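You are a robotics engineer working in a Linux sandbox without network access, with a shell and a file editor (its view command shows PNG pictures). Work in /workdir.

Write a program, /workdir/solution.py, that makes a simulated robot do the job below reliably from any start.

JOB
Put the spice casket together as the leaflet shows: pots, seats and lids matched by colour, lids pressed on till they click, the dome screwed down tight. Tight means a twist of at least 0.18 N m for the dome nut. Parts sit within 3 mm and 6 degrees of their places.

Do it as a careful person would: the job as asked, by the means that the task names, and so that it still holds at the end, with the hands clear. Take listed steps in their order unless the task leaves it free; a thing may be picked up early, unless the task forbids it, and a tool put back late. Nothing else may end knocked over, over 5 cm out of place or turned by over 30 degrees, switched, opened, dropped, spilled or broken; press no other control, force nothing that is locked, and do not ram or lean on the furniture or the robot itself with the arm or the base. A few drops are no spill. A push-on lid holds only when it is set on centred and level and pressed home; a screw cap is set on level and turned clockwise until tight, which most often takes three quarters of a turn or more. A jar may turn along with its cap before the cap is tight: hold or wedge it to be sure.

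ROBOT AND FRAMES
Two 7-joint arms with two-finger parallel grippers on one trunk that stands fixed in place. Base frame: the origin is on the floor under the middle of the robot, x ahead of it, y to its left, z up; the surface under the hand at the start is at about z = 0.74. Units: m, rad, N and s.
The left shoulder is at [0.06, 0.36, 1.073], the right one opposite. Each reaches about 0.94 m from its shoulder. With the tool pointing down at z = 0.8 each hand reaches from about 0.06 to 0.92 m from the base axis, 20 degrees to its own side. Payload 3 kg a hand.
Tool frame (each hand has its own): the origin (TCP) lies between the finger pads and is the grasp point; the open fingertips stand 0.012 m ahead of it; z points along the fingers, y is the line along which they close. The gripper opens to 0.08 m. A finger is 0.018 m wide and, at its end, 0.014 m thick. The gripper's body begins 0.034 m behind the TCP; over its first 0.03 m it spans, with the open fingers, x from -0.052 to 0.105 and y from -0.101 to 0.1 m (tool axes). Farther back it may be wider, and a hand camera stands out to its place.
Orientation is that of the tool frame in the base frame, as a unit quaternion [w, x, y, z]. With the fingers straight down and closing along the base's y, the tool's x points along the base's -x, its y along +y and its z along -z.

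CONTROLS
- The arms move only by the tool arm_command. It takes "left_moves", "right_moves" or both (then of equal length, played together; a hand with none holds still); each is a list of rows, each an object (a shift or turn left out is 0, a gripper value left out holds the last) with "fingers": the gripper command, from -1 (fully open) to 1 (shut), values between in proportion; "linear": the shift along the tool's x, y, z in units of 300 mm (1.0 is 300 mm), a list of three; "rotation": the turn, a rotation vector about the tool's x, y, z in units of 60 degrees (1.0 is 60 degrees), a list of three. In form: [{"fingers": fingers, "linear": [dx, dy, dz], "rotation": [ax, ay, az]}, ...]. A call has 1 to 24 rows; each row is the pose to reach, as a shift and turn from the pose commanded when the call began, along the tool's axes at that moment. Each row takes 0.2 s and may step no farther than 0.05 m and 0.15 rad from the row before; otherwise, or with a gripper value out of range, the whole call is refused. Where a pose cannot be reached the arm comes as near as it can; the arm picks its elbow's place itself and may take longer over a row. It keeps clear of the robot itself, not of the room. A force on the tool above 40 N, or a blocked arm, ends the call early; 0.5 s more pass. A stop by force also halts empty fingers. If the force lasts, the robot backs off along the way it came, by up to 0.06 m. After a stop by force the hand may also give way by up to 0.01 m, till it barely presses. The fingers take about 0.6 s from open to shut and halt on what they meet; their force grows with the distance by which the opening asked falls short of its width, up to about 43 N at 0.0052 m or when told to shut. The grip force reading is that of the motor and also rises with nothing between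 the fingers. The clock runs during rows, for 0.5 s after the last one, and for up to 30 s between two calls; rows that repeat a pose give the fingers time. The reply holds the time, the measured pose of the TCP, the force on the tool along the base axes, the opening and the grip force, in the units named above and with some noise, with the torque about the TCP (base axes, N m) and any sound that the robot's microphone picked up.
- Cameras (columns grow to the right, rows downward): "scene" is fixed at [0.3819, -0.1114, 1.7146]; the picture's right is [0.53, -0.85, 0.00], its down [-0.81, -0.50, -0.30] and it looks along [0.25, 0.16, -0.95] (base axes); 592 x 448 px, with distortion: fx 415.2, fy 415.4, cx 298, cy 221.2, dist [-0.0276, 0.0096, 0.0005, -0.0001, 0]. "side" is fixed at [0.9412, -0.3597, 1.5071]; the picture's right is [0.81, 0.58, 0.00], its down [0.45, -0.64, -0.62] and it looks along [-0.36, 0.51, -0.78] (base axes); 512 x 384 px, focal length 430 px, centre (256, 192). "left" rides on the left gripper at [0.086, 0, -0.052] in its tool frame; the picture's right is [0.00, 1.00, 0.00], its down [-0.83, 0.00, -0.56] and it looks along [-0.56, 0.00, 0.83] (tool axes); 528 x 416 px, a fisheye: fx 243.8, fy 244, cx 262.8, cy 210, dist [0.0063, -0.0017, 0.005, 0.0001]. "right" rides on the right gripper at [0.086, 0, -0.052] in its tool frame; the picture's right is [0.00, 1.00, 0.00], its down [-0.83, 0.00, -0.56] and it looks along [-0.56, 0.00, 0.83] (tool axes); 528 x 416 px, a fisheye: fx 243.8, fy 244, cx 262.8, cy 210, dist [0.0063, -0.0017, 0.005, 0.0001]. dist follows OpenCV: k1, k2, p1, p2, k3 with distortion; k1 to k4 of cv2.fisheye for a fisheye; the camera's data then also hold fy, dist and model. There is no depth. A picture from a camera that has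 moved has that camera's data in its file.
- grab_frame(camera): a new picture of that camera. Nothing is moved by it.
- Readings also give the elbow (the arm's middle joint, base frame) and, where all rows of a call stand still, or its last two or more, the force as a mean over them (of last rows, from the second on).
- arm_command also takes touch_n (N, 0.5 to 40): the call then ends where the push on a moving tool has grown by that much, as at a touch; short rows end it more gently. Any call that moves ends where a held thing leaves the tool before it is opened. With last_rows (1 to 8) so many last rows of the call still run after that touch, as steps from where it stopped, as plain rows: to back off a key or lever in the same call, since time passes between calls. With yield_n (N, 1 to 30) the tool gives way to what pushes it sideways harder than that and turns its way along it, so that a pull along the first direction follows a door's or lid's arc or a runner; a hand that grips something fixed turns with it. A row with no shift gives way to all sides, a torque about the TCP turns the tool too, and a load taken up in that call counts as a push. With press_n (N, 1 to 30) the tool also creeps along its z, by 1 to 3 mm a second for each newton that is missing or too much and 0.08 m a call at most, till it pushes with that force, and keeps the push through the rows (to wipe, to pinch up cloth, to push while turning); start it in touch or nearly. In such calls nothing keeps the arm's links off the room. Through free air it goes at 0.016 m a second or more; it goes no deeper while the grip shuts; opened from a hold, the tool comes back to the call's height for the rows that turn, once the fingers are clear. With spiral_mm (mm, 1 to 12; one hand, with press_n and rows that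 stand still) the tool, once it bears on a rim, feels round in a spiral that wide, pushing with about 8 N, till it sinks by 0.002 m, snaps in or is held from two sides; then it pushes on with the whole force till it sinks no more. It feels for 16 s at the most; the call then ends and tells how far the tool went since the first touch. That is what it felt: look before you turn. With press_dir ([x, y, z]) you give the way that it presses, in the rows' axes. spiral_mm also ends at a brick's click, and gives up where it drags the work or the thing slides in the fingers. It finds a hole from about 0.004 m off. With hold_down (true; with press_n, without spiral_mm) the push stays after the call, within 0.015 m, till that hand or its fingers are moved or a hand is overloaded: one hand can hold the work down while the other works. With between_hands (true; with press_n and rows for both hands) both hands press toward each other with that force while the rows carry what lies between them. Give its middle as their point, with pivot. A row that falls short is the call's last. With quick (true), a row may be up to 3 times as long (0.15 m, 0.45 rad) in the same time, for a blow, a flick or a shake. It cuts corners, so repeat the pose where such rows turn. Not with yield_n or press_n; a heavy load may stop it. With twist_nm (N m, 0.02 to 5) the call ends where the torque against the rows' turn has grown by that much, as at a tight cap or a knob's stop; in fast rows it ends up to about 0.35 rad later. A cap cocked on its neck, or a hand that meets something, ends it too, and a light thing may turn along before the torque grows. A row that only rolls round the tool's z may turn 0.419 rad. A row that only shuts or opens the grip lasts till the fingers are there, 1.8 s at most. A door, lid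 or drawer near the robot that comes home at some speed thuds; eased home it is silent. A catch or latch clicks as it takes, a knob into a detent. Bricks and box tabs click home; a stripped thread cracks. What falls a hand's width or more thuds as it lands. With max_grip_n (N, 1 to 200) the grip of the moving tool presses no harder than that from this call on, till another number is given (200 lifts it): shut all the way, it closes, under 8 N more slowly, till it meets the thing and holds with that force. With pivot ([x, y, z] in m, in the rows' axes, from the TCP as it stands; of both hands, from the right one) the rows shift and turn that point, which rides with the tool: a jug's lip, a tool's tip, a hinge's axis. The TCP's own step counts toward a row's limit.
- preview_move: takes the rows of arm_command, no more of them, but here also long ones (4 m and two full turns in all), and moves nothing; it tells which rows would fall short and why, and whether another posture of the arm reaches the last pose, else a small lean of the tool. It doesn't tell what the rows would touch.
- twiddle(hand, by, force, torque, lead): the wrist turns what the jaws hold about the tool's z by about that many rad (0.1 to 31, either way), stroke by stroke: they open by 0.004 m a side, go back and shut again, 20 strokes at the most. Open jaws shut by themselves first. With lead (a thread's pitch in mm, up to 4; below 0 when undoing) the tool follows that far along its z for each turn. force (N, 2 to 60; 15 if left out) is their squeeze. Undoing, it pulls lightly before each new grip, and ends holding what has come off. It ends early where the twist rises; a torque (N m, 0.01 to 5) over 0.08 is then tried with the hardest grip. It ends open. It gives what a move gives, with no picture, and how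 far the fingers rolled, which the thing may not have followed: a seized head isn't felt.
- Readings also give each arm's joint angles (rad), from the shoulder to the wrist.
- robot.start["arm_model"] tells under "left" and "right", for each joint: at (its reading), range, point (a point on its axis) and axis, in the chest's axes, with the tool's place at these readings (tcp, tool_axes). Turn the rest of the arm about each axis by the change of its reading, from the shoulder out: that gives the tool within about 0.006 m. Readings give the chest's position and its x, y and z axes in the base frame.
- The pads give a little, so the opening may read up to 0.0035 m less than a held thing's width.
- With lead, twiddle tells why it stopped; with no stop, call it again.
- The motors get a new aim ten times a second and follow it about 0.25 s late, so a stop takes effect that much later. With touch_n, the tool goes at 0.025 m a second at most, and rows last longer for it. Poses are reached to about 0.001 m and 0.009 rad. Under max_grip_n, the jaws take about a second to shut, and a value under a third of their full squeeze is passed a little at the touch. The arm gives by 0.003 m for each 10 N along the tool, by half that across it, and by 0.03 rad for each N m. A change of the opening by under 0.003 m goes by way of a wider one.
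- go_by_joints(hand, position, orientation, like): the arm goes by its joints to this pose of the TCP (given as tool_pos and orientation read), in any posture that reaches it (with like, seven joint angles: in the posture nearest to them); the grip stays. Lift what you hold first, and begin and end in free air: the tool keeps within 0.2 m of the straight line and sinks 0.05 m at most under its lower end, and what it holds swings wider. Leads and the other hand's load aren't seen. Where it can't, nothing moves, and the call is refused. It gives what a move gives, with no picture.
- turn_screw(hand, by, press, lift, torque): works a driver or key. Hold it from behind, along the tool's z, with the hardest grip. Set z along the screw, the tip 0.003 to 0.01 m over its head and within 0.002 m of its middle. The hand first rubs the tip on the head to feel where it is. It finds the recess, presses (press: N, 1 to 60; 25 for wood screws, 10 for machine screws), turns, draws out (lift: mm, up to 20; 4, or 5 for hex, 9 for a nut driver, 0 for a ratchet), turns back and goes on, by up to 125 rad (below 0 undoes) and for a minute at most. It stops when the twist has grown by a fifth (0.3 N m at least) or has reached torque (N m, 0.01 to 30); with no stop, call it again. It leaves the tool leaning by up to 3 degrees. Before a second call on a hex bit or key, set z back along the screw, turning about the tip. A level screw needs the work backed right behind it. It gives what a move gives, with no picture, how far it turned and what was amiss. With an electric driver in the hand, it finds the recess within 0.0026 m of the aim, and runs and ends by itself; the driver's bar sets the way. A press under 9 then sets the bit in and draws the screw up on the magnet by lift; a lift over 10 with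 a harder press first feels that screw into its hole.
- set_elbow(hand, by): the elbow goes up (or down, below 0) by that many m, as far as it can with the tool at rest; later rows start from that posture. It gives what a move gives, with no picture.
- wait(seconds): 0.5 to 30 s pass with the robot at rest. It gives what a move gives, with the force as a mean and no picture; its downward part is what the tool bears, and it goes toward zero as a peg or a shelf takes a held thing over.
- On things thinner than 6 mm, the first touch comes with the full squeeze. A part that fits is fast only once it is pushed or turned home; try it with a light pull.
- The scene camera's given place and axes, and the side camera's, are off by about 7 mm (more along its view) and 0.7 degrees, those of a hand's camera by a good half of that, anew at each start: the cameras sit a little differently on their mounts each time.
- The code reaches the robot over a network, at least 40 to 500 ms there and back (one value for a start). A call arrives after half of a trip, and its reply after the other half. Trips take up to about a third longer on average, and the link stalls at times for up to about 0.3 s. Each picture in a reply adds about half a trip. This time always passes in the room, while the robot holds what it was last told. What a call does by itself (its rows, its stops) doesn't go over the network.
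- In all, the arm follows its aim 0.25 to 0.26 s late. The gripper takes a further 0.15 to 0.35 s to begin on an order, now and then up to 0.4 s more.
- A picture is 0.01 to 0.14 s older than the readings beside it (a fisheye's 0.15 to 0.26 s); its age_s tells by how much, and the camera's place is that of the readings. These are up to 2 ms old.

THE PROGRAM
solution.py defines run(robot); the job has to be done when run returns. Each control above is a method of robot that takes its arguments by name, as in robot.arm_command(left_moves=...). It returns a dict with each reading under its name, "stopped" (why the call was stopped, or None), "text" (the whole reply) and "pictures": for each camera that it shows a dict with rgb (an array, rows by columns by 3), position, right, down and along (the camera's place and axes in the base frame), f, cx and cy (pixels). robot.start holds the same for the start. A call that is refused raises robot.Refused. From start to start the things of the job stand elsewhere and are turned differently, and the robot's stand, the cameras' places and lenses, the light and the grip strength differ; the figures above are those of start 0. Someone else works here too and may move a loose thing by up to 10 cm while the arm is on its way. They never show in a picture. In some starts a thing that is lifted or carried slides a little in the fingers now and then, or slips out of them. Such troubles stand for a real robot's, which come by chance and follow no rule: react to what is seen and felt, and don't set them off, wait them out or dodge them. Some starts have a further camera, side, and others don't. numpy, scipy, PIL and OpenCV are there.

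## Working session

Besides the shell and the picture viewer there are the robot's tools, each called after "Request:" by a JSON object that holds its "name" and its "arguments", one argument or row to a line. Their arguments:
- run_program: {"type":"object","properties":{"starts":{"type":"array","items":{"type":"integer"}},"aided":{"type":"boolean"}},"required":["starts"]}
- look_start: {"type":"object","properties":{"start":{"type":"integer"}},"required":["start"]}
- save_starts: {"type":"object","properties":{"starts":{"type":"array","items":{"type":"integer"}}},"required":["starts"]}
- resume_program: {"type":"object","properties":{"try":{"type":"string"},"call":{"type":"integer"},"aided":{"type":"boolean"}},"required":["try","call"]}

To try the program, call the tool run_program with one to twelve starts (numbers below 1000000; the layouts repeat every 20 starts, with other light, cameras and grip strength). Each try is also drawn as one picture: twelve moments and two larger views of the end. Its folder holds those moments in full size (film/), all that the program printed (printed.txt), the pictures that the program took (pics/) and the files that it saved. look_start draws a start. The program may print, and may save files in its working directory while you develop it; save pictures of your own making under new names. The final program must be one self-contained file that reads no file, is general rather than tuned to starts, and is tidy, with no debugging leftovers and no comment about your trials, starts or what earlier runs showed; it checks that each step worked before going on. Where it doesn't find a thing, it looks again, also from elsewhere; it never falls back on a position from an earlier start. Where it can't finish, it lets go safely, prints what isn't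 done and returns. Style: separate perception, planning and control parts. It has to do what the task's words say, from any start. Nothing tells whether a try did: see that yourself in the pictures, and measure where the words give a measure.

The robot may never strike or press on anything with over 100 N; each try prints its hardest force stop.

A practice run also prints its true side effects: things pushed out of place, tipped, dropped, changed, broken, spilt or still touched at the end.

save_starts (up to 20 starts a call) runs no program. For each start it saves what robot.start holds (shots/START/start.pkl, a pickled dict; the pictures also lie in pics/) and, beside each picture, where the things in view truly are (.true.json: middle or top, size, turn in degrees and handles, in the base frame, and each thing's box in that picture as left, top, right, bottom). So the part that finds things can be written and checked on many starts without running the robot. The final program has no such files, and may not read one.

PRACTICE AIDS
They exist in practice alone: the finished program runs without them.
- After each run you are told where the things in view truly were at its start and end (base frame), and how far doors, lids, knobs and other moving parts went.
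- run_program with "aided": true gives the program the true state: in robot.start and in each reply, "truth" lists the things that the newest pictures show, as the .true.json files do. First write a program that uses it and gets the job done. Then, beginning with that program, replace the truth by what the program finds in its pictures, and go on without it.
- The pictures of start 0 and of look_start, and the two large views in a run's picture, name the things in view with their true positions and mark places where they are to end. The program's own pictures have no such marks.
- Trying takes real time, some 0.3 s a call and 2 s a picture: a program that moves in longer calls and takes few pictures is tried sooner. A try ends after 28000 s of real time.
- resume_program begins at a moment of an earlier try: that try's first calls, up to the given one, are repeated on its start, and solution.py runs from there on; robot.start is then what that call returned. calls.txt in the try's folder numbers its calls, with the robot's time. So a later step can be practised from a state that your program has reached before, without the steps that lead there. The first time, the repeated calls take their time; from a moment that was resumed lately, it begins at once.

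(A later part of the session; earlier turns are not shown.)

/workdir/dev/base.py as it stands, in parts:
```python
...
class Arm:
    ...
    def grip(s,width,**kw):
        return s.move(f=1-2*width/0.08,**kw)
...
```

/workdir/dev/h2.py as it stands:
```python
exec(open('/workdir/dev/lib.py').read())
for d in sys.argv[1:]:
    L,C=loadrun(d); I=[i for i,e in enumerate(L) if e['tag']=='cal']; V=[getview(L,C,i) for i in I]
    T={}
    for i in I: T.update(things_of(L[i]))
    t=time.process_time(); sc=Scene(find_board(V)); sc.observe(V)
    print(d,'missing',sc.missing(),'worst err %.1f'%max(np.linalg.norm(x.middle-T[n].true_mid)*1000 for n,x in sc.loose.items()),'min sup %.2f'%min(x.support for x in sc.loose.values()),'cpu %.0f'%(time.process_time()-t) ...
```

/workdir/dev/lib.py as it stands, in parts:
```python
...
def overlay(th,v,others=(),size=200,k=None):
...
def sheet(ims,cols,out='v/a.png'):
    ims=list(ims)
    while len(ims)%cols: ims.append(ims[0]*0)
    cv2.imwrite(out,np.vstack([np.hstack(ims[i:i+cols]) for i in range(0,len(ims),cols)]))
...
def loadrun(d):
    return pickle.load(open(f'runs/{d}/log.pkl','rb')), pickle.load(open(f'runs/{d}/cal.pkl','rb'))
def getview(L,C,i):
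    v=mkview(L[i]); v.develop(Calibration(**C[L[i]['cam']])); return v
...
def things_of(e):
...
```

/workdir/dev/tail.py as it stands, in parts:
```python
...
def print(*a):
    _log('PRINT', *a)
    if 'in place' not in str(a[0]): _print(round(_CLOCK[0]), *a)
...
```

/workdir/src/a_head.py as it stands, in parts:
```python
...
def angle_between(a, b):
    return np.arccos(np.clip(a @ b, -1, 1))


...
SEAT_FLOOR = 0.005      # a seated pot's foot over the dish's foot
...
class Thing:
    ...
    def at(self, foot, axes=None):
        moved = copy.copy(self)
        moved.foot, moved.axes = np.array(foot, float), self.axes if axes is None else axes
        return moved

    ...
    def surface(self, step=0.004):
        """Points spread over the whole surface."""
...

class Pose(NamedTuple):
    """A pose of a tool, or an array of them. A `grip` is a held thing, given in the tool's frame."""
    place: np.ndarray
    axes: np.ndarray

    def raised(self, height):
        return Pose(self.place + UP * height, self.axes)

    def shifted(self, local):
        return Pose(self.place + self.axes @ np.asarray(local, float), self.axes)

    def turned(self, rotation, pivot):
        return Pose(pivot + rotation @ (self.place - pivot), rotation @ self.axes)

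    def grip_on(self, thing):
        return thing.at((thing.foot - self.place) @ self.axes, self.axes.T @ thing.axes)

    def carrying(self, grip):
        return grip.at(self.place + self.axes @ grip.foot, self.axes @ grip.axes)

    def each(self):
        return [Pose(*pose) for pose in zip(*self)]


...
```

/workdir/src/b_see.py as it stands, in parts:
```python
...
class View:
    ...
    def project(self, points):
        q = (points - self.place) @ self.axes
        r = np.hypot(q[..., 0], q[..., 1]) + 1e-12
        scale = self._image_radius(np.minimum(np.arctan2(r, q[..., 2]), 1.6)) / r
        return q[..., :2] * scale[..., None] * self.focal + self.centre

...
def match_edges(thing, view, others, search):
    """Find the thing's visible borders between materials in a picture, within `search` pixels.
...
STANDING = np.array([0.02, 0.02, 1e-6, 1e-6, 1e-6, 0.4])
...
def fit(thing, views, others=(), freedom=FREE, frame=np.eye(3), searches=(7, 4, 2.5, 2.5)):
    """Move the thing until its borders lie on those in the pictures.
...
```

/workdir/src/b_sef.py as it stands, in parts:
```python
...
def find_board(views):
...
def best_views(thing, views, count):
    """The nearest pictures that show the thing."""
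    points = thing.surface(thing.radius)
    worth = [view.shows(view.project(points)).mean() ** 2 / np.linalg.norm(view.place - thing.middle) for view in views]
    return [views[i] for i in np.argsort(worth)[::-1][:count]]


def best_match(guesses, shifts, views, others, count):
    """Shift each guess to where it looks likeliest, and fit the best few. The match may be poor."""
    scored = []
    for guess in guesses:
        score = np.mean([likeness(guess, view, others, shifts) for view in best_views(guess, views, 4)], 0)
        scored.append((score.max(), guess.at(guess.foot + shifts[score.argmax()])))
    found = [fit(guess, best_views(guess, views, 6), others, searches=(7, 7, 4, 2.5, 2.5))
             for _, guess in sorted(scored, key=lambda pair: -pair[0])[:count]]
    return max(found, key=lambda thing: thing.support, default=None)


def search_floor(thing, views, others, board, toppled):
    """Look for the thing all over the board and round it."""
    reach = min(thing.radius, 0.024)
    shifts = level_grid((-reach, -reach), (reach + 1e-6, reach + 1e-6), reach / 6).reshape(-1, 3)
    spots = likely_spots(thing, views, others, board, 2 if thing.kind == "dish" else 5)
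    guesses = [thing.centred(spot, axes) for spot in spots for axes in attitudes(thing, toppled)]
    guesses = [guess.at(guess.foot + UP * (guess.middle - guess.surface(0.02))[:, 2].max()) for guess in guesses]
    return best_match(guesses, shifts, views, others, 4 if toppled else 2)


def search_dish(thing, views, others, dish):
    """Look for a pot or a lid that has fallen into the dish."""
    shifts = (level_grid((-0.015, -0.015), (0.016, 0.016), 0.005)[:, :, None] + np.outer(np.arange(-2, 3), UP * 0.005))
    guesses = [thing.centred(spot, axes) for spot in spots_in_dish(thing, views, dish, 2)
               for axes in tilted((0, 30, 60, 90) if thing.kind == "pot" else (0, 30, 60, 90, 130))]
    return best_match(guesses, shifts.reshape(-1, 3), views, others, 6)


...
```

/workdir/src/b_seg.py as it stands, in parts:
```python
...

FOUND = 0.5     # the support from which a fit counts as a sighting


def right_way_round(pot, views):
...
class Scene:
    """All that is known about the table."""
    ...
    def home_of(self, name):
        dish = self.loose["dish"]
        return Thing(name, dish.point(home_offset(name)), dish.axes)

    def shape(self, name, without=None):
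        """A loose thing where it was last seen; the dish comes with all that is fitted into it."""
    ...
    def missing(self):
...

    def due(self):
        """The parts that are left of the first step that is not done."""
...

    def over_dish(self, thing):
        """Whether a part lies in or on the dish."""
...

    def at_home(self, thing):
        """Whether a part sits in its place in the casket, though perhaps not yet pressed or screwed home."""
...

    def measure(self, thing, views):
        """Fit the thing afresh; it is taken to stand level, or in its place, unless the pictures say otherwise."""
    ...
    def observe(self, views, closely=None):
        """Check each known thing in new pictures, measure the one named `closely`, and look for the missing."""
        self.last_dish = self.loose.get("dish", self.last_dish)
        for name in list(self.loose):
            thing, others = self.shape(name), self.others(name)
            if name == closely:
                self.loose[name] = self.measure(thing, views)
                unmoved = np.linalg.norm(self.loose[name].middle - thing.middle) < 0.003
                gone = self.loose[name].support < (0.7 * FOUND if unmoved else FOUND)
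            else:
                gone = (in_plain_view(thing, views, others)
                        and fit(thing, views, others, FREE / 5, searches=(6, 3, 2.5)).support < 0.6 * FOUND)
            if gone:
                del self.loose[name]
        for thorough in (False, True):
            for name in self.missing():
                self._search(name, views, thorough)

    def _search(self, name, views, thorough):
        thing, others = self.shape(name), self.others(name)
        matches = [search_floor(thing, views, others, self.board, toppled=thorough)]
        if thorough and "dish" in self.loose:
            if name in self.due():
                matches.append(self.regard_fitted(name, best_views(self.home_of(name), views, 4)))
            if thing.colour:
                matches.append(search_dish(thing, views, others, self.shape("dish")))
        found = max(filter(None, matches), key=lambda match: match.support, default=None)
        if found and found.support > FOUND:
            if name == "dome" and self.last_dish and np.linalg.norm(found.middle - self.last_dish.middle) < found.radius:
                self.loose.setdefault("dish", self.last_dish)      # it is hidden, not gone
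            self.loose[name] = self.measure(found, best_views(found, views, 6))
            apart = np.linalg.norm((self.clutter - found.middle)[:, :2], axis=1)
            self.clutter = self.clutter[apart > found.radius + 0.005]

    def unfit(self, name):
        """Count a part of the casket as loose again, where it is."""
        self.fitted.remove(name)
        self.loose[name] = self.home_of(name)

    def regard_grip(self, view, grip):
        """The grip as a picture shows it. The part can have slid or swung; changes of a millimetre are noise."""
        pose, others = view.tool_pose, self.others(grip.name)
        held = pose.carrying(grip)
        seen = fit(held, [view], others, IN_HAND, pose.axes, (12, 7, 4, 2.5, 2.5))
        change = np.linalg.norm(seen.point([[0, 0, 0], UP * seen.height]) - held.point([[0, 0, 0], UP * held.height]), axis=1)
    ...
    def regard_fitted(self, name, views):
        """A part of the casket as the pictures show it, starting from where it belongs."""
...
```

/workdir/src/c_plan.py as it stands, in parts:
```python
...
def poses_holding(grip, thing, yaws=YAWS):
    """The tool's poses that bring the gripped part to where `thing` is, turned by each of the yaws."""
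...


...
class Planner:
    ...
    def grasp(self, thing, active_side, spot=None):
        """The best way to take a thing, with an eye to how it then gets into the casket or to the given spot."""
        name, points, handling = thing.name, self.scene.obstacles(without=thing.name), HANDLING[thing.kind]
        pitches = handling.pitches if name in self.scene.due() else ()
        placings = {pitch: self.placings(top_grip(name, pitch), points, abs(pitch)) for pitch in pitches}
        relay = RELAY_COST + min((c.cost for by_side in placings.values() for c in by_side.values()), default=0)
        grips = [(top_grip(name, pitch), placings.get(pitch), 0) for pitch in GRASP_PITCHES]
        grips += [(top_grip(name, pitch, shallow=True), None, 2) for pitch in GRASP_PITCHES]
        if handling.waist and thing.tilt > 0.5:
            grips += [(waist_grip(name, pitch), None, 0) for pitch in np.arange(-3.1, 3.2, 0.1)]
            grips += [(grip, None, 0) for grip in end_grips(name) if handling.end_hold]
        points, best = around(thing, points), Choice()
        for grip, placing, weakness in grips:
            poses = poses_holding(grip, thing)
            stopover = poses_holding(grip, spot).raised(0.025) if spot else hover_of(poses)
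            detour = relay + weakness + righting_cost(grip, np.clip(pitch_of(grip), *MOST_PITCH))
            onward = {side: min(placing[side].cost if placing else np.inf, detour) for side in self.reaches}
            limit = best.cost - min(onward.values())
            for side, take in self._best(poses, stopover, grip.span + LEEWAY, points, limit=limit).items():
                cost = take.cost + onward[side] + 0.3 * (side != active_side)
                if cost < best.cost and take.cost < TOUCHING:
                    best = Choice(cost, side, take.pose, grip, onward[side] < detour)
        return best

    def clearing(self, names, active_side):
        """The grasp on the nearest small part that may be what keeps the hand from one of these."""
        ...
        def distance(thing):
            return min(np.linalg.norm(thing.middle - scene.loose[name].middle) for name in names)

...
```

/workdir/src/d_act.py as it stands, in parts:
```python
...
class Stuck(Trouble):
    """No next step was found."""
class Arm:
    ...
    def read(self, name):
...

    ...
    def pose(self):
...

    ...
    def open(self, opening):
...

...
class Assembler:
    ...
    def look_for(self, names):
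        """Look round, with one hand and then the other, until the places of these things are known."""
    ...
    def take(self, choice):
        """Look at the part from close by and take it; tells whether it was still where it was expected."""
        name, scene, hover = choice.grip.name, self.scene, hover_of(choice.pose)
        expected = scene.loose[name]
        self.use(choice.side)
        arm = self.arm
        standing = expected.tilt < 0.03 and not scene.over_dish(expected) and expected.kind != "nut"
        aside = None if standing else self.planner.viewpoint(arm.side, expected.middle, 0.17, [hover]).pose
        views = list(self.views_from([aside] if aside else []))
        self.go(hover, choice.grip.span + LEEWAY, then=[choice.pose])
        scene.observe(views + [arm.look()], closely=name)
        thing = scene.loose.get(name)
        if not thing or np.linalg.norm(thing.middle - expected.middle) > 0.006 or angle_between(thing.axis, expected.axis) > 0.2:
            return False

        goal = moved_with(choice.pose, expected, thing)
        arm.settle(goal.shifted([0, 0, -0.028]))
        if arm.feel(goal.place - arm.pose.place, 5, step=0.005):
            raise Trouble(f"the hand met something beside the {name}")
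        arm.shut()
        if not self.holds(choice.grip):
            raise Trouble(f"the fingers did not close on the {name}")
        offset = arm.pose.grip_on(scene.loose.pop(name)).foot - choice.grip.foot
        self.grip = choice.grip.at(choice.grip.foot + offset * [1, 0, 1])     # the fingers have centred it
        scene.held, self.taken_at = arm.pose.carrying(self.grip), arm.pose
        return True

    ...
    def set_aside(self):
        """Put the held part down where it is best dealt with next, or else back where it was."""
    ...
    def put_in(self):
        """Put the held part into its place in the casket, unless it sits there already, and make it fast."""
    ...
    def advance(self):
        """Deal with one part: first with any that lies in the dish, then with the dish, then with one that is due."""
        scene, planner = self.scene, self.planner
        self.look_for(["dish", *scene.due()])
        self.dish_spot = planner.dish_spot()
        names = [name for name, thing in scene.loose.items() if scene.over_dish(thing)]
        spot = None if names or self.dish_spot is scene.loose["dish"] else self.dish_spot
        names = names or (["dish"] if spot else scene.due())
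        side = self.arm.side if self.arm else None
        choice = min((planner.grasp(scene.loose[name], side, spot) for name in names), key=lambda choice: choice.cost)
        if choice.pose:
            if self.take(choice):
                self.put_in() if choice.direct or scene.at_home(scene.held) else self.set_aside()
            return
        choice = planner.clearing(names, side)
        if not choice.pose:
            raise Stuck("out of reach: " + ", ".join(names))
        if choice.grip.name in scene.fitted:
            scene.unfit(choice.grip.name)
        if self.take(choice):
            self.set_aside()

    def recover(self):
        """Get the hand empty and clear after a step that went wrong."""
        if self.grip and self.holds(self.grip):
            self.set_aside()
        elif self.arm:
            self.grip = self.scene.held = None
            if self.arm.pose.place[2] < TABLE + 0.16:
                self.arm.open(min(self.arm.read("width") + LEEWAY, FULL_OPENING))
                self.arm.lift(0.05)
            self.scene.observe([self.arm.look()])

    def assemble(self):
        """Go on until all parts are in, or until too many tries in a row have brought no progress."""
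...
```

```bash
cd /workdir; grep -n "TAKE\|PRINT\|SEE\|MISSING\|ASIDE" runs/016_start74/log.txt | cut -c1-170 | tail -32
```

```text
40:  85.4 SEE green pot [594.  -91.4 771. ] tilt 0.0 sup 0.73 | err [-0.   0.6  0. ] true tilt 0 (#72)
41:  85.4 SEE blue pot [528.4  99.1 764.8] tilt 20.1 sup 0.58 | err [ 0.4  0.1 -0.2] true tilt 19 (#72)
42:  85.4 SEE white pot [750.2 -55.1 771. ] tilt 0.0 sup 0.74 | err [0.2 0.9 0. ] true tilt 0 (#72)
43:  85.4 SEE red lid [577.1 -17.6 763.5] tilt 0.0 sup 0.82 | err [0.1 0.4 0.5] true tilt 0 (#72)
44:  85.4 SEE green lid [670.2  20.8 763.5] tilt 0.0 sup 0.83 | err [0.2 0.8 0.5] true tilt 0 (#72)
45:  85.4 SEE blue lid [ 732.9 -138.4  763.5] tilt 0.0 sup 0.57 | err [-0.1  0.6  0.5] true tilt 0 (#72)
46:  85.4 SEE white lid [670.1 -55.4 763.5] tilt 0.0 sup 0.61 | err [0.1 0.6 0.5] true tilt 0 (#72)
47:  85.4 SEE nut [ 491.8 -106.3  755. ] tilt 0.0 sup 0.85 | err [-0.2  0.7 -0. ] true tilt 0 (#72)
48:  85.4 TAKE white pot right cost 1.5 direct True pitch -0.25 z [ 2.1  1.2 -9.7] cpu 34
51: 119.7 SEE white pot [750.3 -55.6 771. ] tilt 0.0 sup 0.68 | err [ 0.3  0.4 -0. ] true tilt 0 (#76)
58: 130.8 SEE dish [669.9 155.8 807. ] tilt 0.0 sup 0.93 | err [-0.1  0.8  0. ] true tilt 0 (#83)
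70: 143.7 SEE dish [670.  155.6 807. ] tilt 0.0 sup 0.91 | err [0.  0.6 0. ] true tilt 0 (#93)
72: 143.7 PRINT white pot: in place
73: 143.7 TAKE green pot left cost 1.5 direct True pitch -0.12 z [-0.7 -0.9 -9.9] cpu 36
78: 161.3 SEE green pot [593.4 -91.6 771. ] tilt 0.0 sup 0.68 | err [-0.6  0.4  0. ] true tilt 0 (#100)
87: 176.3 SEE dish [669.4 155.4 807. ] tilt 0.0 sup 0.93 | err [-0.6  0.4  0. ] true tilt 0 (#109)
101: 191.2 SEE dish [669.4 156.  807. ] tilt 0.0 sup 0.85 | err [-0.6 -0.   0. ] true tilt 0 (#121)
104: 191.2 PRINT green pot: in place
105: 191.2 TAKE red pot left cost 2.1 direct True pitch -0.25 z [ 2.5  0.  -9.7] cpu 39
109: 203.2 SEE red pot [749.6  19.7 771. ] tilt 0.0 sup 0.70 | err [-0.4 -0.3 -0. ] true tilt 0 (#126)
116: 216.1 SEE dish [669.8 155.7 807. ] tilt 0.0 sup 0.88 | err [-0.2 -0.3  0. ] true tilt 0 (#133)
129: 230.5 SEE dish [669.  155.9 807. ] tilt 0.0 sup 0.79 | err [ 0.  -0.1  0. ] true tilt 0 (#144)
133: 230.5 PRINT red pot: in place
134: 230.5 TAKE blue pot left cost 3.3 direct True pitch -0.12 z [ 2.4  0.4 -9.7] cpu 41
141: 242.9 SEE blue pot [662.3 205.7 745.1] tilt 44.4 sup 0.46 | err [154.3  61.7 -13.9] true tilt 0 (#152)
142: 242.9 TAKE green pot left cost 5.1 direct False pitch -0.12 z [-0.6 -1.  -9.9] cpu 49
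148: 259.0 SEE green pot [697.4 185.  776. ] tilt 0.0 sup 0.71 | err [0.4 0.  0. ] true tilt 0 (#160)
152: 265.0 ASIDE
163: 280.8 SEE green pot [495.9 231.2 759. ] tilt 0.0 sup 0.83 | err [-0.1  0.2  0. ] true tilt 0 (#175)
164: 280.8 PRINT stuck: out of reach: blue pot
165: 280.8 PRINT stuck: out of reach: blue pot
167: 290.4 PRINT not done: green pot, blue pot, red lid, green lid, blue lid, white lid, dome, nut
```

```bash
cd /workdir; sed -n '134,142p' runs/016_start74/log.txt | cut -c1-200; cat > /tmp/q.py <<'E'
exec(open('/workdir/dev/lib.py').read())
L,C=loadrun('016_start74'); I=[i for i,e in enumerate(L) if 146<=e['n']<=152]; print(I)
ims=[]
for i in I:
    v=getview(L,C,i); im=np.ascontiguousarray(v.rgb[...,::-1]).copy(); T=things_of(L[i])
    if 'blue pot' in T: cv2.circle(im,tuple(v.project(T['blue pot'].true_mid).astype(int)),4,(0,0,255),-1); print(T['blue pot'].true_mid)
    cv2.circle(im,tuple(v.project(np.array([.6623,.2057,.7451])).astype(int)),4,(255,0,255),-1)
    ims.append(im[::-1,::-1])
sheet(ims,2)
E
python /tmp/q.py
```

```text
 230.5 TAKE blue pot left cost 3.3 direct True pitch -0.12 z [ 2.4  0.4 -9.7] cpu 41
 236.5   #146 l 16r [ 123.2 -151.2   78.2] [ 11 -11 -90]  -> [521.4  90.9 853.2] F [0.2, -0.1, 0.6] Tz -0.01 w 80.1 0.0 q [ 0.4 -0.2  0.6  1.5] 
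 237.7   #148 picture 26
 241.8   #150 l 12r [ 3.8 12.3 20. ] [  1 -15  66]  -> [509.8  97.7 833.7] F [-0.3, 0.2, 0.0] Tz 0.01 w 57.2 0.1 q [ 0.3 -0.9  0.3  0.9] 
 242.9   #152 picture 27
 242.9 FITTED blue pot [640.6 183.6 776. ] tilt 0.0 sup 0.12 | err [132.6  39.6  17. ] true tilt 0 (#152) off home [ 0.  -0.4 -0. ]
 242.9 FITTED blue pot [640.6 183.6 776. ] tilt 0.0 sup 0.12 | err [132.6  39.6  17. ] true tilt 0 (#152) off home [ 0.  -0.4 -0. ]
 242.9 SEE blue pot [662.3 205.7 745.1] tilt 44.4 sup 0.46 | err [154.3  61.7 -13.9] true tilt 0 (#152)
 242.9 TAKE green pot left cost 5.1 direct False pitch -0.12 z [-0.6 -1.  -9.9] cpu 49
[26, 27]
[0.53 0.1  0.77]
[0.51 0.14 0.76]
```

View /workdir/v/a.png

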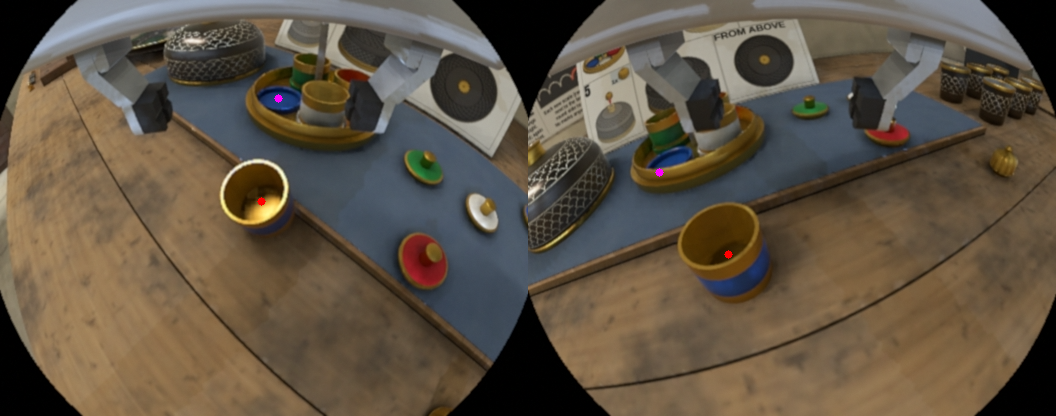

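```bash
cd /workdir; ctx(){ grep -B$3 -A$4 -m1 "$2" runs/$1/log.txt | cut -c1-200 | sed 's/ q \[[^]]*\]//'; echo; }; ctx 016_start73 "did not close" 9 4; ctx 016_start75 "met something" 8 4; ctx 016_start87 "did not close" 10 4; ctx 016_start78 "cannot be put" 14 2
```

```text
 437.3 TAKE green lid left cost 1.2 direct True pitch -0.00 z [  0.  -0. -10.] cpu 53
 444.3   #257 r 22r [-267.6 -617.  -171.2] [  0   0 -45]  -> [ 398.5 -498.6 1083.9] F [0.1, -0.1, 0.4] Tz 0.0 w 79.9 0.1 
 450.1   #259 l 19r [-221.7 -476.2  250.7] [  0   0 -53]  -> [619.6  18.8 831.4] F [-0.2, 0.5, -1.0] Tz 0.02 w 26.0 0.0 
 451.5   #261 picture 39
 451.5 SEE green lid [620.6  20.4 763.5] tilt 0.0 sup 0.84 | err [0.6 0.4 0.5] true tilt 0 (#261)
 453.6   #262 l 3r [-1.8 -0.1 28.2] [0 0 0]  -> [622.7  22.4 803.1] F [-0.5, -0.6, 0.7] Tz 0.0 w 26.0 0.0 
 454.9   #263 l 2r [ 2.9  0.4 -0.3] [0 0 0]  -> [620.3  19.9 803.3] F [-1.3, 0.8, -0.4] Tz 0.0 w 26.0 0.1 
 456.9   #264 l 6r [-0.3  0.1 27.9] [0 0 0] {'touch_n': 5.0} -> [619.3  20.6 774.5] F [0.0, 0.1, 0.5] Tz -0.06 w 26.0 0.1 
 458.5   #265 l 2r [0. 0. 0.] [0 0 0] {'max_grip_n': 200.0} -> [619.3  20.5 774.5] F [-0.8, -0.3, -0.3] Tz 0.0 w 0.0 30.0 
 458.5 PRINT trouble: the fingers did not close on the green lid
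 460.2   #266 l 2r [0. 0. 0.] [0 0 0]  -> [619.3  20.5 774.5] F [0.1, -0.3, -1.1] Tz 0.0 w 13.0 0.0 
 461.6   #267 l 3r [ -0.4  -0.1 -50. ] [0 0 0]  -> [619.9  20.5 825.3] F [-0.7, 0.3, -0.1] Tz 0.02 w 13.0 0.0 
 462.9   #269 picture 40
 462.9 SEE green lid [547.9  11.8 763.5] tilt 0.0 sup 0.86 | err [-0.1 -0.2  0.5] true tilt 0 (#269)

 149.3   #100 r 8r [142.2 -77.5 -38.7] [ 0  2 48]  -> [ 399.8 -498.1 1082.4] F [-0.2, -0.2, 0.1] Tz 0.0 w 80.1 0.1 
 155.0   #102 l 22r [-159.4 -606.1  235.3] [-4  6 67]  -> [ 558.2 -106.9  842.7] F [0.0, -0.4, 0.2] Tz -0.01 w 57.0 0.0 
 156.1   #104 picture 20
 156.1 SEE green pot [556.4 -98.9 771. ] tilt 0.0 sup 0.70 | err [ 0.4  0.1 -0. ] true tilt 0 (#104)
 157.7   #105 l 3r [ 1.3  1.2 28.5] [0 0 0]  -> [ 556.7 -102.   813.4] F [0.3, 0.0, -0.1] Tz -0.01 w 57.0 0.2 
 158.7   #106 l 2r [-0.2  0.9 -1.5] [0 0 0]  -> [ 558.  -100.9  815.4] F [-0.4, -0.8, 0.4] Tz -0.04 w 57.0 0.0 
 159.6   #107 l 2r [-0.9 -0.7  0.4] [0 0 0]  -> [ 557.1 -101.6  815.4] F [0.5, 0.3, 0.6] Tz -0.01 w 57.0 0.1 
 161.1   #108 l 6r [-0.6  0.4 28.5] [0 0 0] {'touch_n': 5.0} -> [ 556.7 -101.1  802.6] F [0.3, -0.2, 0.4] Tz -0.02 w 57.0 0.5  STOP the force on the tool changed by as much as 
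 161.1 PRINT trouble: the hand met something beside the green pot
 162.5   #109 l 2r [0. 0. 0.] [0 0 0]  -> [ 555.9 -100.2  802.9] F [-1.5, 0.6, 0.7] Tz 0.0 w 70.0 0.0 
 163.9   #110 l 3r [  6.    0.2 -49.6] [0 0 0]  -> [556.4 -99.7 853.5] F [-0.2, 0.4, 0.2] Tz -0.02 w 70.0 0.0 
 164.9   #112 picture 21
 164.9 SEE green pot [602.1 -65.2 771. ] tilt 0.0 sup 0.71 | err [ 0.1 -0.2 -0. ] true tilt 0 (#112)

 151.0 PRINT green pot: in place
 151.0 TAKE blue pot left cost 1.7 direct True pitch -0.25 z [ 2.2  0.4 -9.8] cpu 36
 158.3   #99 l 20r [175.5  88.9  73.7] [ -7  -4 120]  -> [582.1 192.1 855.3] F [-0.1, -0.2, -0.3] Tz -0.01 w 80.2 0.1 
 159.5   #101 picture 20
 163.1   #103 l 10r [ -1.5 -18.5  20.4] [ -9  -9 -52]  -> [566.5 180.5 834.1] F [-0.5, -0.4, 0.3] Tz 0.0 w 57.0 0.1 
 164.2   #105 picture 21
 164.2 SEE blue pot [586.5 183.8 766.4] tilt 26.3 sup 0.37 | err [66.5 43.8  7.4] true tilt 0 (#105)
 166.3   #106 l 3r [-0.8  0.8 26.4] [0 1 0]  -> [572.9 182.3 809.5] F [0.3, -0.7, 0.3] Tz -0.01 w 57.0 0.1 
 168.1   #107 l 6r [ 0.   0.1 29. ] [0 0 0] {'touch_n': 5.0} -> [579.2 184.2 780.5] F [-1.4, 0.4, -0.5] Tz -0.01 w 57.0 0.2 
 169.8   #108 l 2r [0. 0. 0.] [0 0 0] {'max_grip_n': 200.0} -> [579.2 184.6 780.5] F [0.2, -0.8, -0.6] Tz 0.0 w 0.0 27.2 
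 169.8 PRINT trouble: the fingers did not close on the blue pot
 171.2   #109 l 2r [0. 0. 0.] [0 0 0]  -> [579.3 184.6 780.5] F [-0.1, -0.2, 0.8] Tz 0.02 w 13.0 0.1 
 172.5   #110 l 3r [ -9.9   3.5 -48.9] [0 0 0]  -> [577.1 184.5 831.1] F [-0.3, -0.4, -0.2] Tz -0.01 w 13.0 0.0 
 173.7   #112 picture 22
 173.7 SEE blue pot [520.6 140.2 759. ] tilt 0.0 sup 0.79 | err [0.6 0.2 0. ] true tilt 0 (#112)

 216.0 FITTED white pot [645.7 206.5 776. ] tilt 0.0 sup 0.68 | err [0.7 0.5 0. ] true tilt 0 (#148) off home [0.1 0.  0. ]
 216.0 FITTED red pot [647.3 263.7 776. ] tilt 0.0 sup 0.58 | err [ 0.3 -0.3  0. ] true tilt 0 (#148) off home [0.6 0.6 0. ]
 216.0 PRINT red pot: in place
 216.0 TAKE green pot left cost 4.0 direct True pitch -0.12 z [ 2.   0.  -9.8] cpu 42
 222.1   #150 l 21r [373.6  17.8  98. ] [ -8  -4 126]  -> [471.5 -52.8 852.4] F [-0.4, 0.4, 1.0] Tz 0.01 w 80.3 0.0 
 223.2   #152 picture 26
 226.8   #154 l 11r [ -4.  -14.7  18.9] [ -6 -10 -60]  -> [460.5 -64.  833. ] F [-0.4, -0.7, 0.7] Tz -0.02 w 57.1 0.1 
 227.9   #156 picture 27
 227.9 SEE green pot [477.3 -62.1 764.3] tilt 18.0 sup 0.88 | err [ 0.3  0.9 -0.7] true tilt 18 (#156)
 229.5   #157 l 3r [-1.1  1.9 26.9] [1 0 0]  -> [466.3 -62.2 807.4] F [-0.4, -0.8, 0.5] Tz 0.04 w 57.1 0.1 
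 230.4   #158 l 2r [-0.5  0.4  0.6] [0 0 0]  -> [466.9 -60.7 806.5] F [0.6, 0.2, -0.8] Tz -0.01 w 57.1 0.0 
 231.4   #159 l 2r [-0.1 -1.1 -0.4] [0 0 0]  -> [467.4 -62.2 806.9] F [-0.2, -0.1, 0.5] Tz -0.03 w 57.1 0.0 
 233.2   #160 l 6r [ 0.6  0.3 27.9] [0 0 0] {'touch_n': 5.0} -> [472.  -62.4 779.1] F [0.2, 0.0, 0.1] Tz -0.02 w 57.1 0.1 
 235.0   #161 l 2r [0. 0. 0.] [0 0 0] {'max_grip_n': 200.0} -> [471.9 -62.4 778.9] F [0.9, -0.4, -0.2] Tz -0.06 w 43.3 35.8 
 235.0 PRINT trouble: the green pot cannot be put in with this grip
 235.0 ASIDE
 237.1   #163 l 6r [ 29.7  23.3 -26.8] [ 0 18  0]  -> [438.  -38.1 800.5] F [0.0, 0.1, -0.1] Tz 0.01 w 43.3 35.5 
```

```bash
cd /workdir; grep "TAKE\|PRINT\|SEE\|MISSING\|ASIDE\|GRIP\|HEIGHT" runs/016_start79/log.txt | awk '$1>130 && $1<420' | cut -c1-190
```

```text
 134.9 GRIP white pot [614.5 131.8 890.5] tilt 0.7 sup 0.66 | err [-0.5 -0.2 -0.5] true tilt 1 (#84) moved [-0.1  0.   0.2] [0.  0.3 0. ] foot [-3.7  0.  34.6] pitch 6.5
 134.9 SEE dish [669.4 155.2 807. ] tilt 0.0 sup 0.86 | err [-0.6  0.2  0. ] true tilt 0 (#84)
 138.2 PRINT trouble: the right arm was stopped: stopped in row 7 (right hand): the held thing left the tool; the commanded pose is now the measured one
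 142.3 SEE white pot [752.5   5.2 764.6] tilt 42.5 sup 0.38 | err [ 110.5 -121.8  -11.4] true tilt 0 (#90)
 142.3 TAKE green pot left cost 1.4 direct True pitch -0.12 z [ 1.2 -0.2 -9.9] cpu 42
 168.6 SEE green pot [ 498.1 -132.1  759. ] tilt 0.0 sup 0.84 | err [ 0.1 -0.1  0. ] true tilt 0 (#98)
 178.0 PRINT trouble: the left arm was stopped: stopped in row 11 (left hand): the held thing left the tool; the commanded pose is now the measured one
 182.2 SEE red lid [589.1   7.9 763.5] tilt 0.0 sup 0.87 | err [ 0.1 -0.1  0.5] true tilt 0 (#107)
 182.2 SEE green pot [494.2 -48.  760. ] tilt 89.8 sup 0.81 | err [-0.8 -1.  -2. ] true tilt 90 (#107)
 182.2 TAKE blue pot left cost 1.4 direct True pitch -0.12 z [-1.2 -0.3 -9.9] cpu 47
 195.7 SEE blue pot [517.6  37.6 759. ] tilt 0.0 sup 0.79 | err [0.6 0.6 0. ] true tilt 0 (#112)
 214.7 GRIP blue pot [615.6 178.8 889.8] tilt 1.7 sup 0.73 | err [-1.4  0.8 -2.2] true tilt 1 (#122) moved [-1.3 -0.   4.6] [0.2 1.5 0. ] foot [-5.4 -0.1 37.9] pitch 5.3
 214.7 SEE dish [670.1 155.2 807. ] tilt 0.0 sup 0.78 | err [0.1 0.2 0. ] true tilt 0 (#122)
 223.8 HEIGHT 11.1
 225.4 HEIGHT 10.9
 243.6 HEIGHT 10.7
 250.3 GRIP blue pot [619.2 178.3 885. ] tilt 0.3 sup 0.74 | err [-0.8  0.3 -2. ] true tilt 1 (#136) moved [-0.3  0.1  3.9] [0.1 0.4 0. ] foot [-5.5 -0.1 41.9] pitch 5.0
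 250.3 SEE dish [671.1 153.9 807. ] tilt 0.0 sup 0.77 | err [ 0.1 -0.1  0. ] true tilt 0 (#136)
 259.9 HEIGHT 7.5
 261.2 HEIGHT 7.3
 279.6 HEIGHT 6.0
 287.0 GRIP blue pot [621.6 173.1 885.7] tilt 0.3 sup 0.77 | err [-2.4  1.1 -2.3] true tilt 1 (#150) moved [-0.  0. -0.] [-0. -0.  0.] foot [-5.5 -0.1 41.9] pitch 5.0
 287.0 SEE dish [670.9 153.6 807. ] tilt 0.0 sup 0.76 | err [-0.1 -0.4  0. ] true tilt 0 (#150)
 294.9 HEIGHT 7.2
 296.3 HEIGHT 7.2
 314.4 HEIGHT 7.3
 321.2 GRIP blue pot [618.3 177.3 884. ] tilt 0.3 sup 0.80 | err [-1.7  1.3 -2. ] true tilt 2 (#162) moved [0. 0. 0.] [-0.  0.  0.] foot [-5.5 -0.1 41.9] pitch 5.0
 321.2 SEE dish [670.9 152.5 807. ] tilt 0.0 sup 0.77 | err [-0.1 -0.5  0. ] true tilt 0 (#162)
 330.7 HEIGHT 7.6
 332.1 HEIGHT 7.4
 350.2 HEIGHT 7.8
 350.2 PRINT trouble: the blue pot does not go in
 350.2 ASIDE
 357.9 GRIP blue pot [479.5 132.5 785.1] tilt 2.5 sup 0.70 | err [-1.5  0.5 -1.9] true tilt 1 (#176) moved [0. 0. 0.] [ 0. -0. -0.] foot [-5.5 -0.1 41.9] pitch 5.0
 366.8 SEE blue pot [481.  130.7 759. ] tilt 0.0 sup 0.68 | err [-0.  -0.3  0. ] true tilt 0 (#183)
 366.8 TAKE blue pot left cost 1.3 direct True pitch -0.12 z [ 0.7  0.9 -9.9] cpu 54
 375.1 SEE blue pot [481.6 130.4 759. ] tilt 0.0 sup 0.76 | err [ 0.6 -0.6  0. ] true tilt 0 (#187)
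 386.3 GRIP blue pot [611.5 174.8 893.5] tilt 0.6 sup 0.74 | err [-0.5 -0.2 -0.5] true tilt 1 (#194) moved [-0.5  0.   0.6] [0.  0.3 0. ] foot [-5.   0.  33.8] pitch 6.6
 386.3 SEE dish [671.4 151.7 807. ] tilt 0.0 sup 0.82 | err [ 0.4 -0.3  0. ] true tilt 0 (#194)
 395.7 HEIGHT 14.7
 397.1 HEIGHT 14.7
 415.5 HEIGHT 5.9
```

```bash
cd /workdir; python - <<'E'
def sub(p,*pairs):
    s=open(p).read()
    for a,b in pairs:
        assert s.count(a)==1,(p,a,s.count(a)); s=s.replace(a,b)
    open(p,'w').write(s)
sub('src/b_sef.py',
('def best_match(guesses, shifts, views, others, count):\n    """Shift each guess to where it looks likeliest, and fit the best few. The match may be poor."""',
 'def best_matches(guesses, shifts, views, others, count):\n    """Shift each guess to where it looks likeliest, and fit the best few. The matches may be poor."""'),
("""    found = [fit(guess, best_views(guess, views, 6), others, searches=(7, 7, 4, 2.5, 2.5))
             for _, guess in sorted(scored, key=lambda pair: -pair[0])[:count]]
    return max(found, key=lambda thing: thing.support, default=None)
""","""    return [fit(guess, best_views(guess, views, 6), others, searches=(7, 7, 4, 2.5, 2.5))
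            for _, guess in sorted(scored, key=lambda pair: -pair[0])[:count]]
"""),
("return best_match(guesses, shifts, views","return best_matches(guesses, shifts, views"),
("return best_match(guesses, shifts.reshape","return best_matches(guesses, shifts.reshape"))
s=open('src/b_seg.py').read()
old=s[s.index("        for thorough in (False, True):"):s.index("    def unfit(")]
new='''        for thorough in (False, True):
            for name in self.missing():
                self._search(name, views[-1:] if closely else views, thorough)

    def _sunk(self, thing):
        """Whether a match reaches down into the table, the board or the dish, and so cannot be true."""
        points = thing.surface(0.01)
        floor = self.loose["dish"].foot[2] + SEAT_FLOOR if self.over_dish(thing) else self.board.floor(points)
        return np.quantile(points[:, 2] - floor, 0.1) < -0.006

    def _search(self, name, views, thorough):
        thing, others = self.shape(name), self.others(name)
        matches = search_floor(thing, views, others, self.board, toppled=thorough)
        if thorough and "dish" in self.loose:
            if name in self.due():
                matches.append(self.regard_fitted(name, best_views(self.home_of(name), views, 4)))
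            if thing.colour:
                matches += search_dish(thing, views, others, self.shape("dish"))
        for match in sorted(matches, key=lambda match: -match.support):
            if match.support > (FOUND if thorough else SURE) and not self._sunk(match):
                if name == "dome" and self.last_dish and apart(match, self.last_dish) < match.radius:
                    self.loose.setdefault("dish", self.last_dish)      # it is hidden, not gone
                found = self.measure(match, best_views(match, views, 6))
                if found.support > 0.9 * FOUND and not self._sunk(found):
                    self.loose[name] = found
                    beside = np.linalg.norm((self.clutter - found.middle)[:, :2], axis=1) > found.radius + 0.005
                    self.clutter = self.clutter[beside]
                    return

'''
sub('src/b_seg.py',(old,new),
("FOUND = 0.5     # the support from which a fit counts as a sighting\n","FOUND = 0.5     # the support from which a fit counts as a sighting\nSURE = 0.65     # the support from which no better match is looked for\n"),
("unmoved = np.linalg.norm(self.loose[name].middle - thing.middle) < 0.003","unmoved = apart(self.loose[name], thing) < 0.003"))
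sub('src/a_head.py',
('''class Pose(NamedTuple):''','''def apart(a, b):
    return np.linalg.norm(a.middle - b.middle)


def alike(a, b):
    """Whether two sightings of a thing agree."""
    return apart(a, b) < 0.006 and angle_between(a.axis, b.axis) < 0.2


class Pose(NamedTuple):'''))
sub('src/c_plan.py',
("poses_holding(grip, spot).raised(0.025) if spot","poses_holding(grip, spot) if spot"),
("min(np.linalg.norm(thing.middle - scene.loose[name].middle) for name in names)","min(apart(thing, scene.loose[name]) for name in names)"))
sub('src/d_act.py',
("""        if not thing or np.linalg.norm(thing.middle - expected.middle) > 0.006 or angle_between(thing.axis, expected.axis) > 0.2:
""","""        if not thing or not alike(thing, expected):
"""),
("""        offset = arm.pose.grip_on(scene.loose.pop(name)).foot - choice.grip.foot
        self.grip = choice.grip.at(choice.grip.foot + offset * [1, 0, 1])     # the fingers have centred it
""","""        seen, planned = arm.pose.grip_on(scene.loose.pop(name)), choice.grip
        foot = planned.foot + (seen.foot - planned.foot) * [1, 0, 1]      # the fingers have centred it
        self.grip = planned.at(foot, seen.axes if name == "dish" else planned.axes)
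"""),
("""        if choice.pose:
            if self.take(choice):
                self.put_in() if choice.direct or scene.at_home(scene.held) else self.set_aside()
            return
        choice = planner.clearing(names, side)
        if not choice.pose:
            raise Stuck("out of reach: " + ", ".join(names))
        if choice.grip.name in scene.fitted:
            scene.unfit(choice.grip.name)
        if self.take(choice):
            self.set_aside()
""","""        if not choice.pose:
            self.make_room(names)
        elif self.take(choice):
            self.put_in() if choice.direct or scene.at_home(scene.held) else self.set_aside()

    def make_room(self, names):
        \"\"\"No grasp was found for these things: see whether they really lie so, then take a neighbour away.\"\"\"
        scene = self.scene
        before = [scene.loose.pop(name) for name in names]
        self.look_for(names)
        if "dish" in scene.loose and all(alike(thing, scene.loose[thing.name]) for thing in before):
            choice = self.planner.clearing(names, self.arm.side)
            if not choice.pose:
                raise Stuck("out of reach: " + ", ".join(names))
            if choice.grip.name in scene.fitted:
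                scene.unfit(choice.grip.name)
            if self.take(choice):
                self.set_aside()
"""))
E
export OMP_NUM_THREADS=1 OPENBLAS_NUM_THREADS=1; ./mk.sh ""; (python dev/h2.py 016_start73 016_start74 016_start75 016_start76 016_start77 016_start78 > /tmp/a.txt 2>&1 & python dev/h2.py 016_start79 016_start80 016_start81 016_start86 016_start87 016_start92 > /tmp/b.txt 2>&1; wait); cat /tmp/a.txt /tmp/b.txt
```

```text
1943 solution.py
016_start73 missing [] worst err 0.8 min sup 0.65 cpu 18
016_start74 missing [] worst err 145.0 min sup 0.54 cpu 54
016_start75 missing ['blue lid', 'white lid'] worst err 1.0 min sup 0.71 cpu 39
016_start76 missing [] worst err 84.0 min sup 0.62 cpu 34
016_start77 missing [] worst err 0.9 min sup 0.69 cpu 18
016_start78 missing ['white lid'] worst err 0.8 min sup 0.72 cpu 30
016_start79 missing ['white lid'] worst err 1.2 min sup 0.66 cpu 38
016_start80 missing [] worst err 1.1 min sup 0.63 cpu 20
016_start81 missing ['blue lid'] worst err 1.3 min sup 0.62 cpu 41
016_start86 missing ['blue lid'] worst err 1.0 min sup 0.66 cpu 30
016_start87 missing ['blue lid'] worst err 0.8 min sup 0.60 cpu 42
016_start92 missing [] worst err 1.1 min sup 0.66 cpu 17
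```

```bash
cd /workdir; cat > dev/sub.py <<'E'
def sub(p,*pairs):
    s=open(p).read()
    for a,b in pairs:
        assert s.count(a)==1,(p,a,s.count(a)); s=s.replace(a,b)
    open(p,'w').write(s)
def between(p,a,b):
    s=open(p).read(); i=s.index(a); return s[i:s.index(b,i)]
E
python - <<'E'
exec(open('dev/sub.py').read())
p='src/b_seg.py'
sub(p,(between(p,"        for thorough in (False, True):","    def _sunk("),'''        wanted = self.missing()
        for thorough in (False, True):
            for name in wanted:
                self._search(name, views[-1:] if closely else views, thorough)

'''),
(between(p,"    def _search(","    def unfit("),'''    def _search(self, name, views, thorough):
        """Look for a thing standing on the floor or, if thorough, in any attitude and in the dish as well."""
        thing, others = self.shape(name), self.others(name)
        so_far = thing.support if name in self.loose else 0
        if so_far > SURE:
            return
        matches = search_floor(thing, views, others, self.board, toppled=thorough)
        if thorough and "dish" in self.loose:
            if name in self.due():
                matches.append(self.regard_fitted(name, best_views(self.home_of(name), views, 4)))
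            if thing.colour:
                matches += search_dish(thing, views, others, self.shape("dish"))
        for match in sorted(matches, key=lambda match: -match.support):
            if match.support > max(FOUND, so_far + 0.1) and not self._sunk(match):
                if name == "dome" and self.last_dish and apart(match, self.last_dish) < match.radius:
                    self.loose.setdefault("dish", self.last_dish)      # it is hidden, not gone
                found = self.measure(match, best_views(match, views, 6))
                if found.support > 0.9 * FOUND and not self._sunk(found):
                    self.loose[name] = found
                    beside = np.linalg.norm((self.clutter - found.middle)[:, :2], axis=1) > found.radius + 0.005
                    self.clutter = self.clutter[beside]
                    return

'''))
E
cat > dev/h2.py <<'E'
exec(open('/workdir/dev/lib.py').read())
for d in sys.argv[1:]:
    L,C=loadrun(d); I=[i for i,e in enumerate(L) if e['tag']=='cal']; V=[getview(L,C,i) for i in I]
    T={}
    for i in I: T.update(things_of(L[i]))
    t=time.process_time(); sc=Scene(find_board(V)); sc.observe(V)
    print(d,'missing',sc.missing(),'bad',[(n,round(np.linalg.norm(x.middle-T[n].true_mid)*1000),round(float(x.support),2)) for n,x in sc.loose.items() if np.linalg.norm(x.middle-T[n].true_mid)>0.002 or abs(np.degrees(x.tilt)-T[n].true_tilt)>5],'weak',[(n,round(float(x.support),2)) for n,x in sc.loose.items() if x.support<0.65],'cpu %.0f'%(time.process_time()-t),flush=True)
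E
export OMP_NUM_THREADS=1 OPENBLAS_NUM_THREADS=1; (python dev/h2.py 016_start73 016_start74 016_start75 016_start76 016_start77 016_start78 > /tmp/a.txt 2>&1 & python dev/h2.py 016_start79 016_start80 016_start81 016_start86 016_start87 016_start92 > /tmp/b.txt 2>&1; wait); cat /tmp/a.txt /tmp/b.txt
```

```text
016_start73 missing [] bad [] weak [] cpu 18
016_start74 missing [] bad [] weak [('blue pot', 0.58), ('blue lid', 0.57), ('white lid', 0.61)] cpu 53
016_start75 missing [] bad [] weak [('blue lid', 0.58), ('white lid', 0.57)] cpu 46
016_start76 missing [] bad [('white lid', 84, 0.78)] weak [('blue lid', 0.62)] cpu 41
016_start77 missing [] bad [] weak [] cpu 20
016_start78 missing [] bad [] weak [('white lid', 0.65)] cpu 34
016_start79 missing [] bad [] weak [('blue lid', 0.65), ('white lid', 0.61)] cpu 37
016_start80 missing [] bad [('white lid', 84, 0.81)] weak [] cpu 32
016_start81 missing [] bad [] weak [('blue pot', 0.61), ('blue lid', 0.62)] cpu 48
016_start86 missing [] bad [] weak [('blue lid', 0.61)] cpu 32
016_start87 missing [] bad [] weak [('blue lid', 0.52), ('white lid', 0.6)] cpu 53
016_start92 missing [] bad [] weak [] cpu 19
```

```bash
cd /workdir; export OMP_NUM_THREADS=1 OPENBLAS_NUM_THREADS=1; cat > /tmp/q.py <<'E'
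exec(open('/workdir/dev/lib.py').read())
d=sys.argv[1]
L,C=loadrun(d); I=[i for i,e in enumerate(L) if e['tag']=='cal']; V=[getview(L,C,i) for i in I]
sc=Scene(find_board(V)); sc.observe(V); t=sc.loose['white lid']; p=sc.loose['white pot']
print(t.middle,np.degrees(t.tilt),t.support,p.middle)
o=sc.others('white lid'); bv=best_views(t,V,6)
print([len(match_edges(t,v,o,2.5)[0]) for v in bv])
T={}
for i in I: T.update(things_of(L[i]))
w=fit(T['white lid'],best_views(T['white lid'],V,6),o,STANDING); print([len(match_edges(w,v,o,2.5)[0]) for v in best_views(w,V,6)],w.support)
sheet([overlay(t,v,o,230) for v in bv]+[overlay(w,v,o,230) for v in best_views(w,V,6)],6)
E
python /tmp/q.py 016_start80
```

```text
[ 0.76 -0.02  0.78] 160.46132533328355 0.8103448275862069 [ 0.76 -0.02  0.77]
[12, 14, 7, 5, 10, 8]
[127, 124, 88, 86, 71, 70] 0.6336805555555556
```

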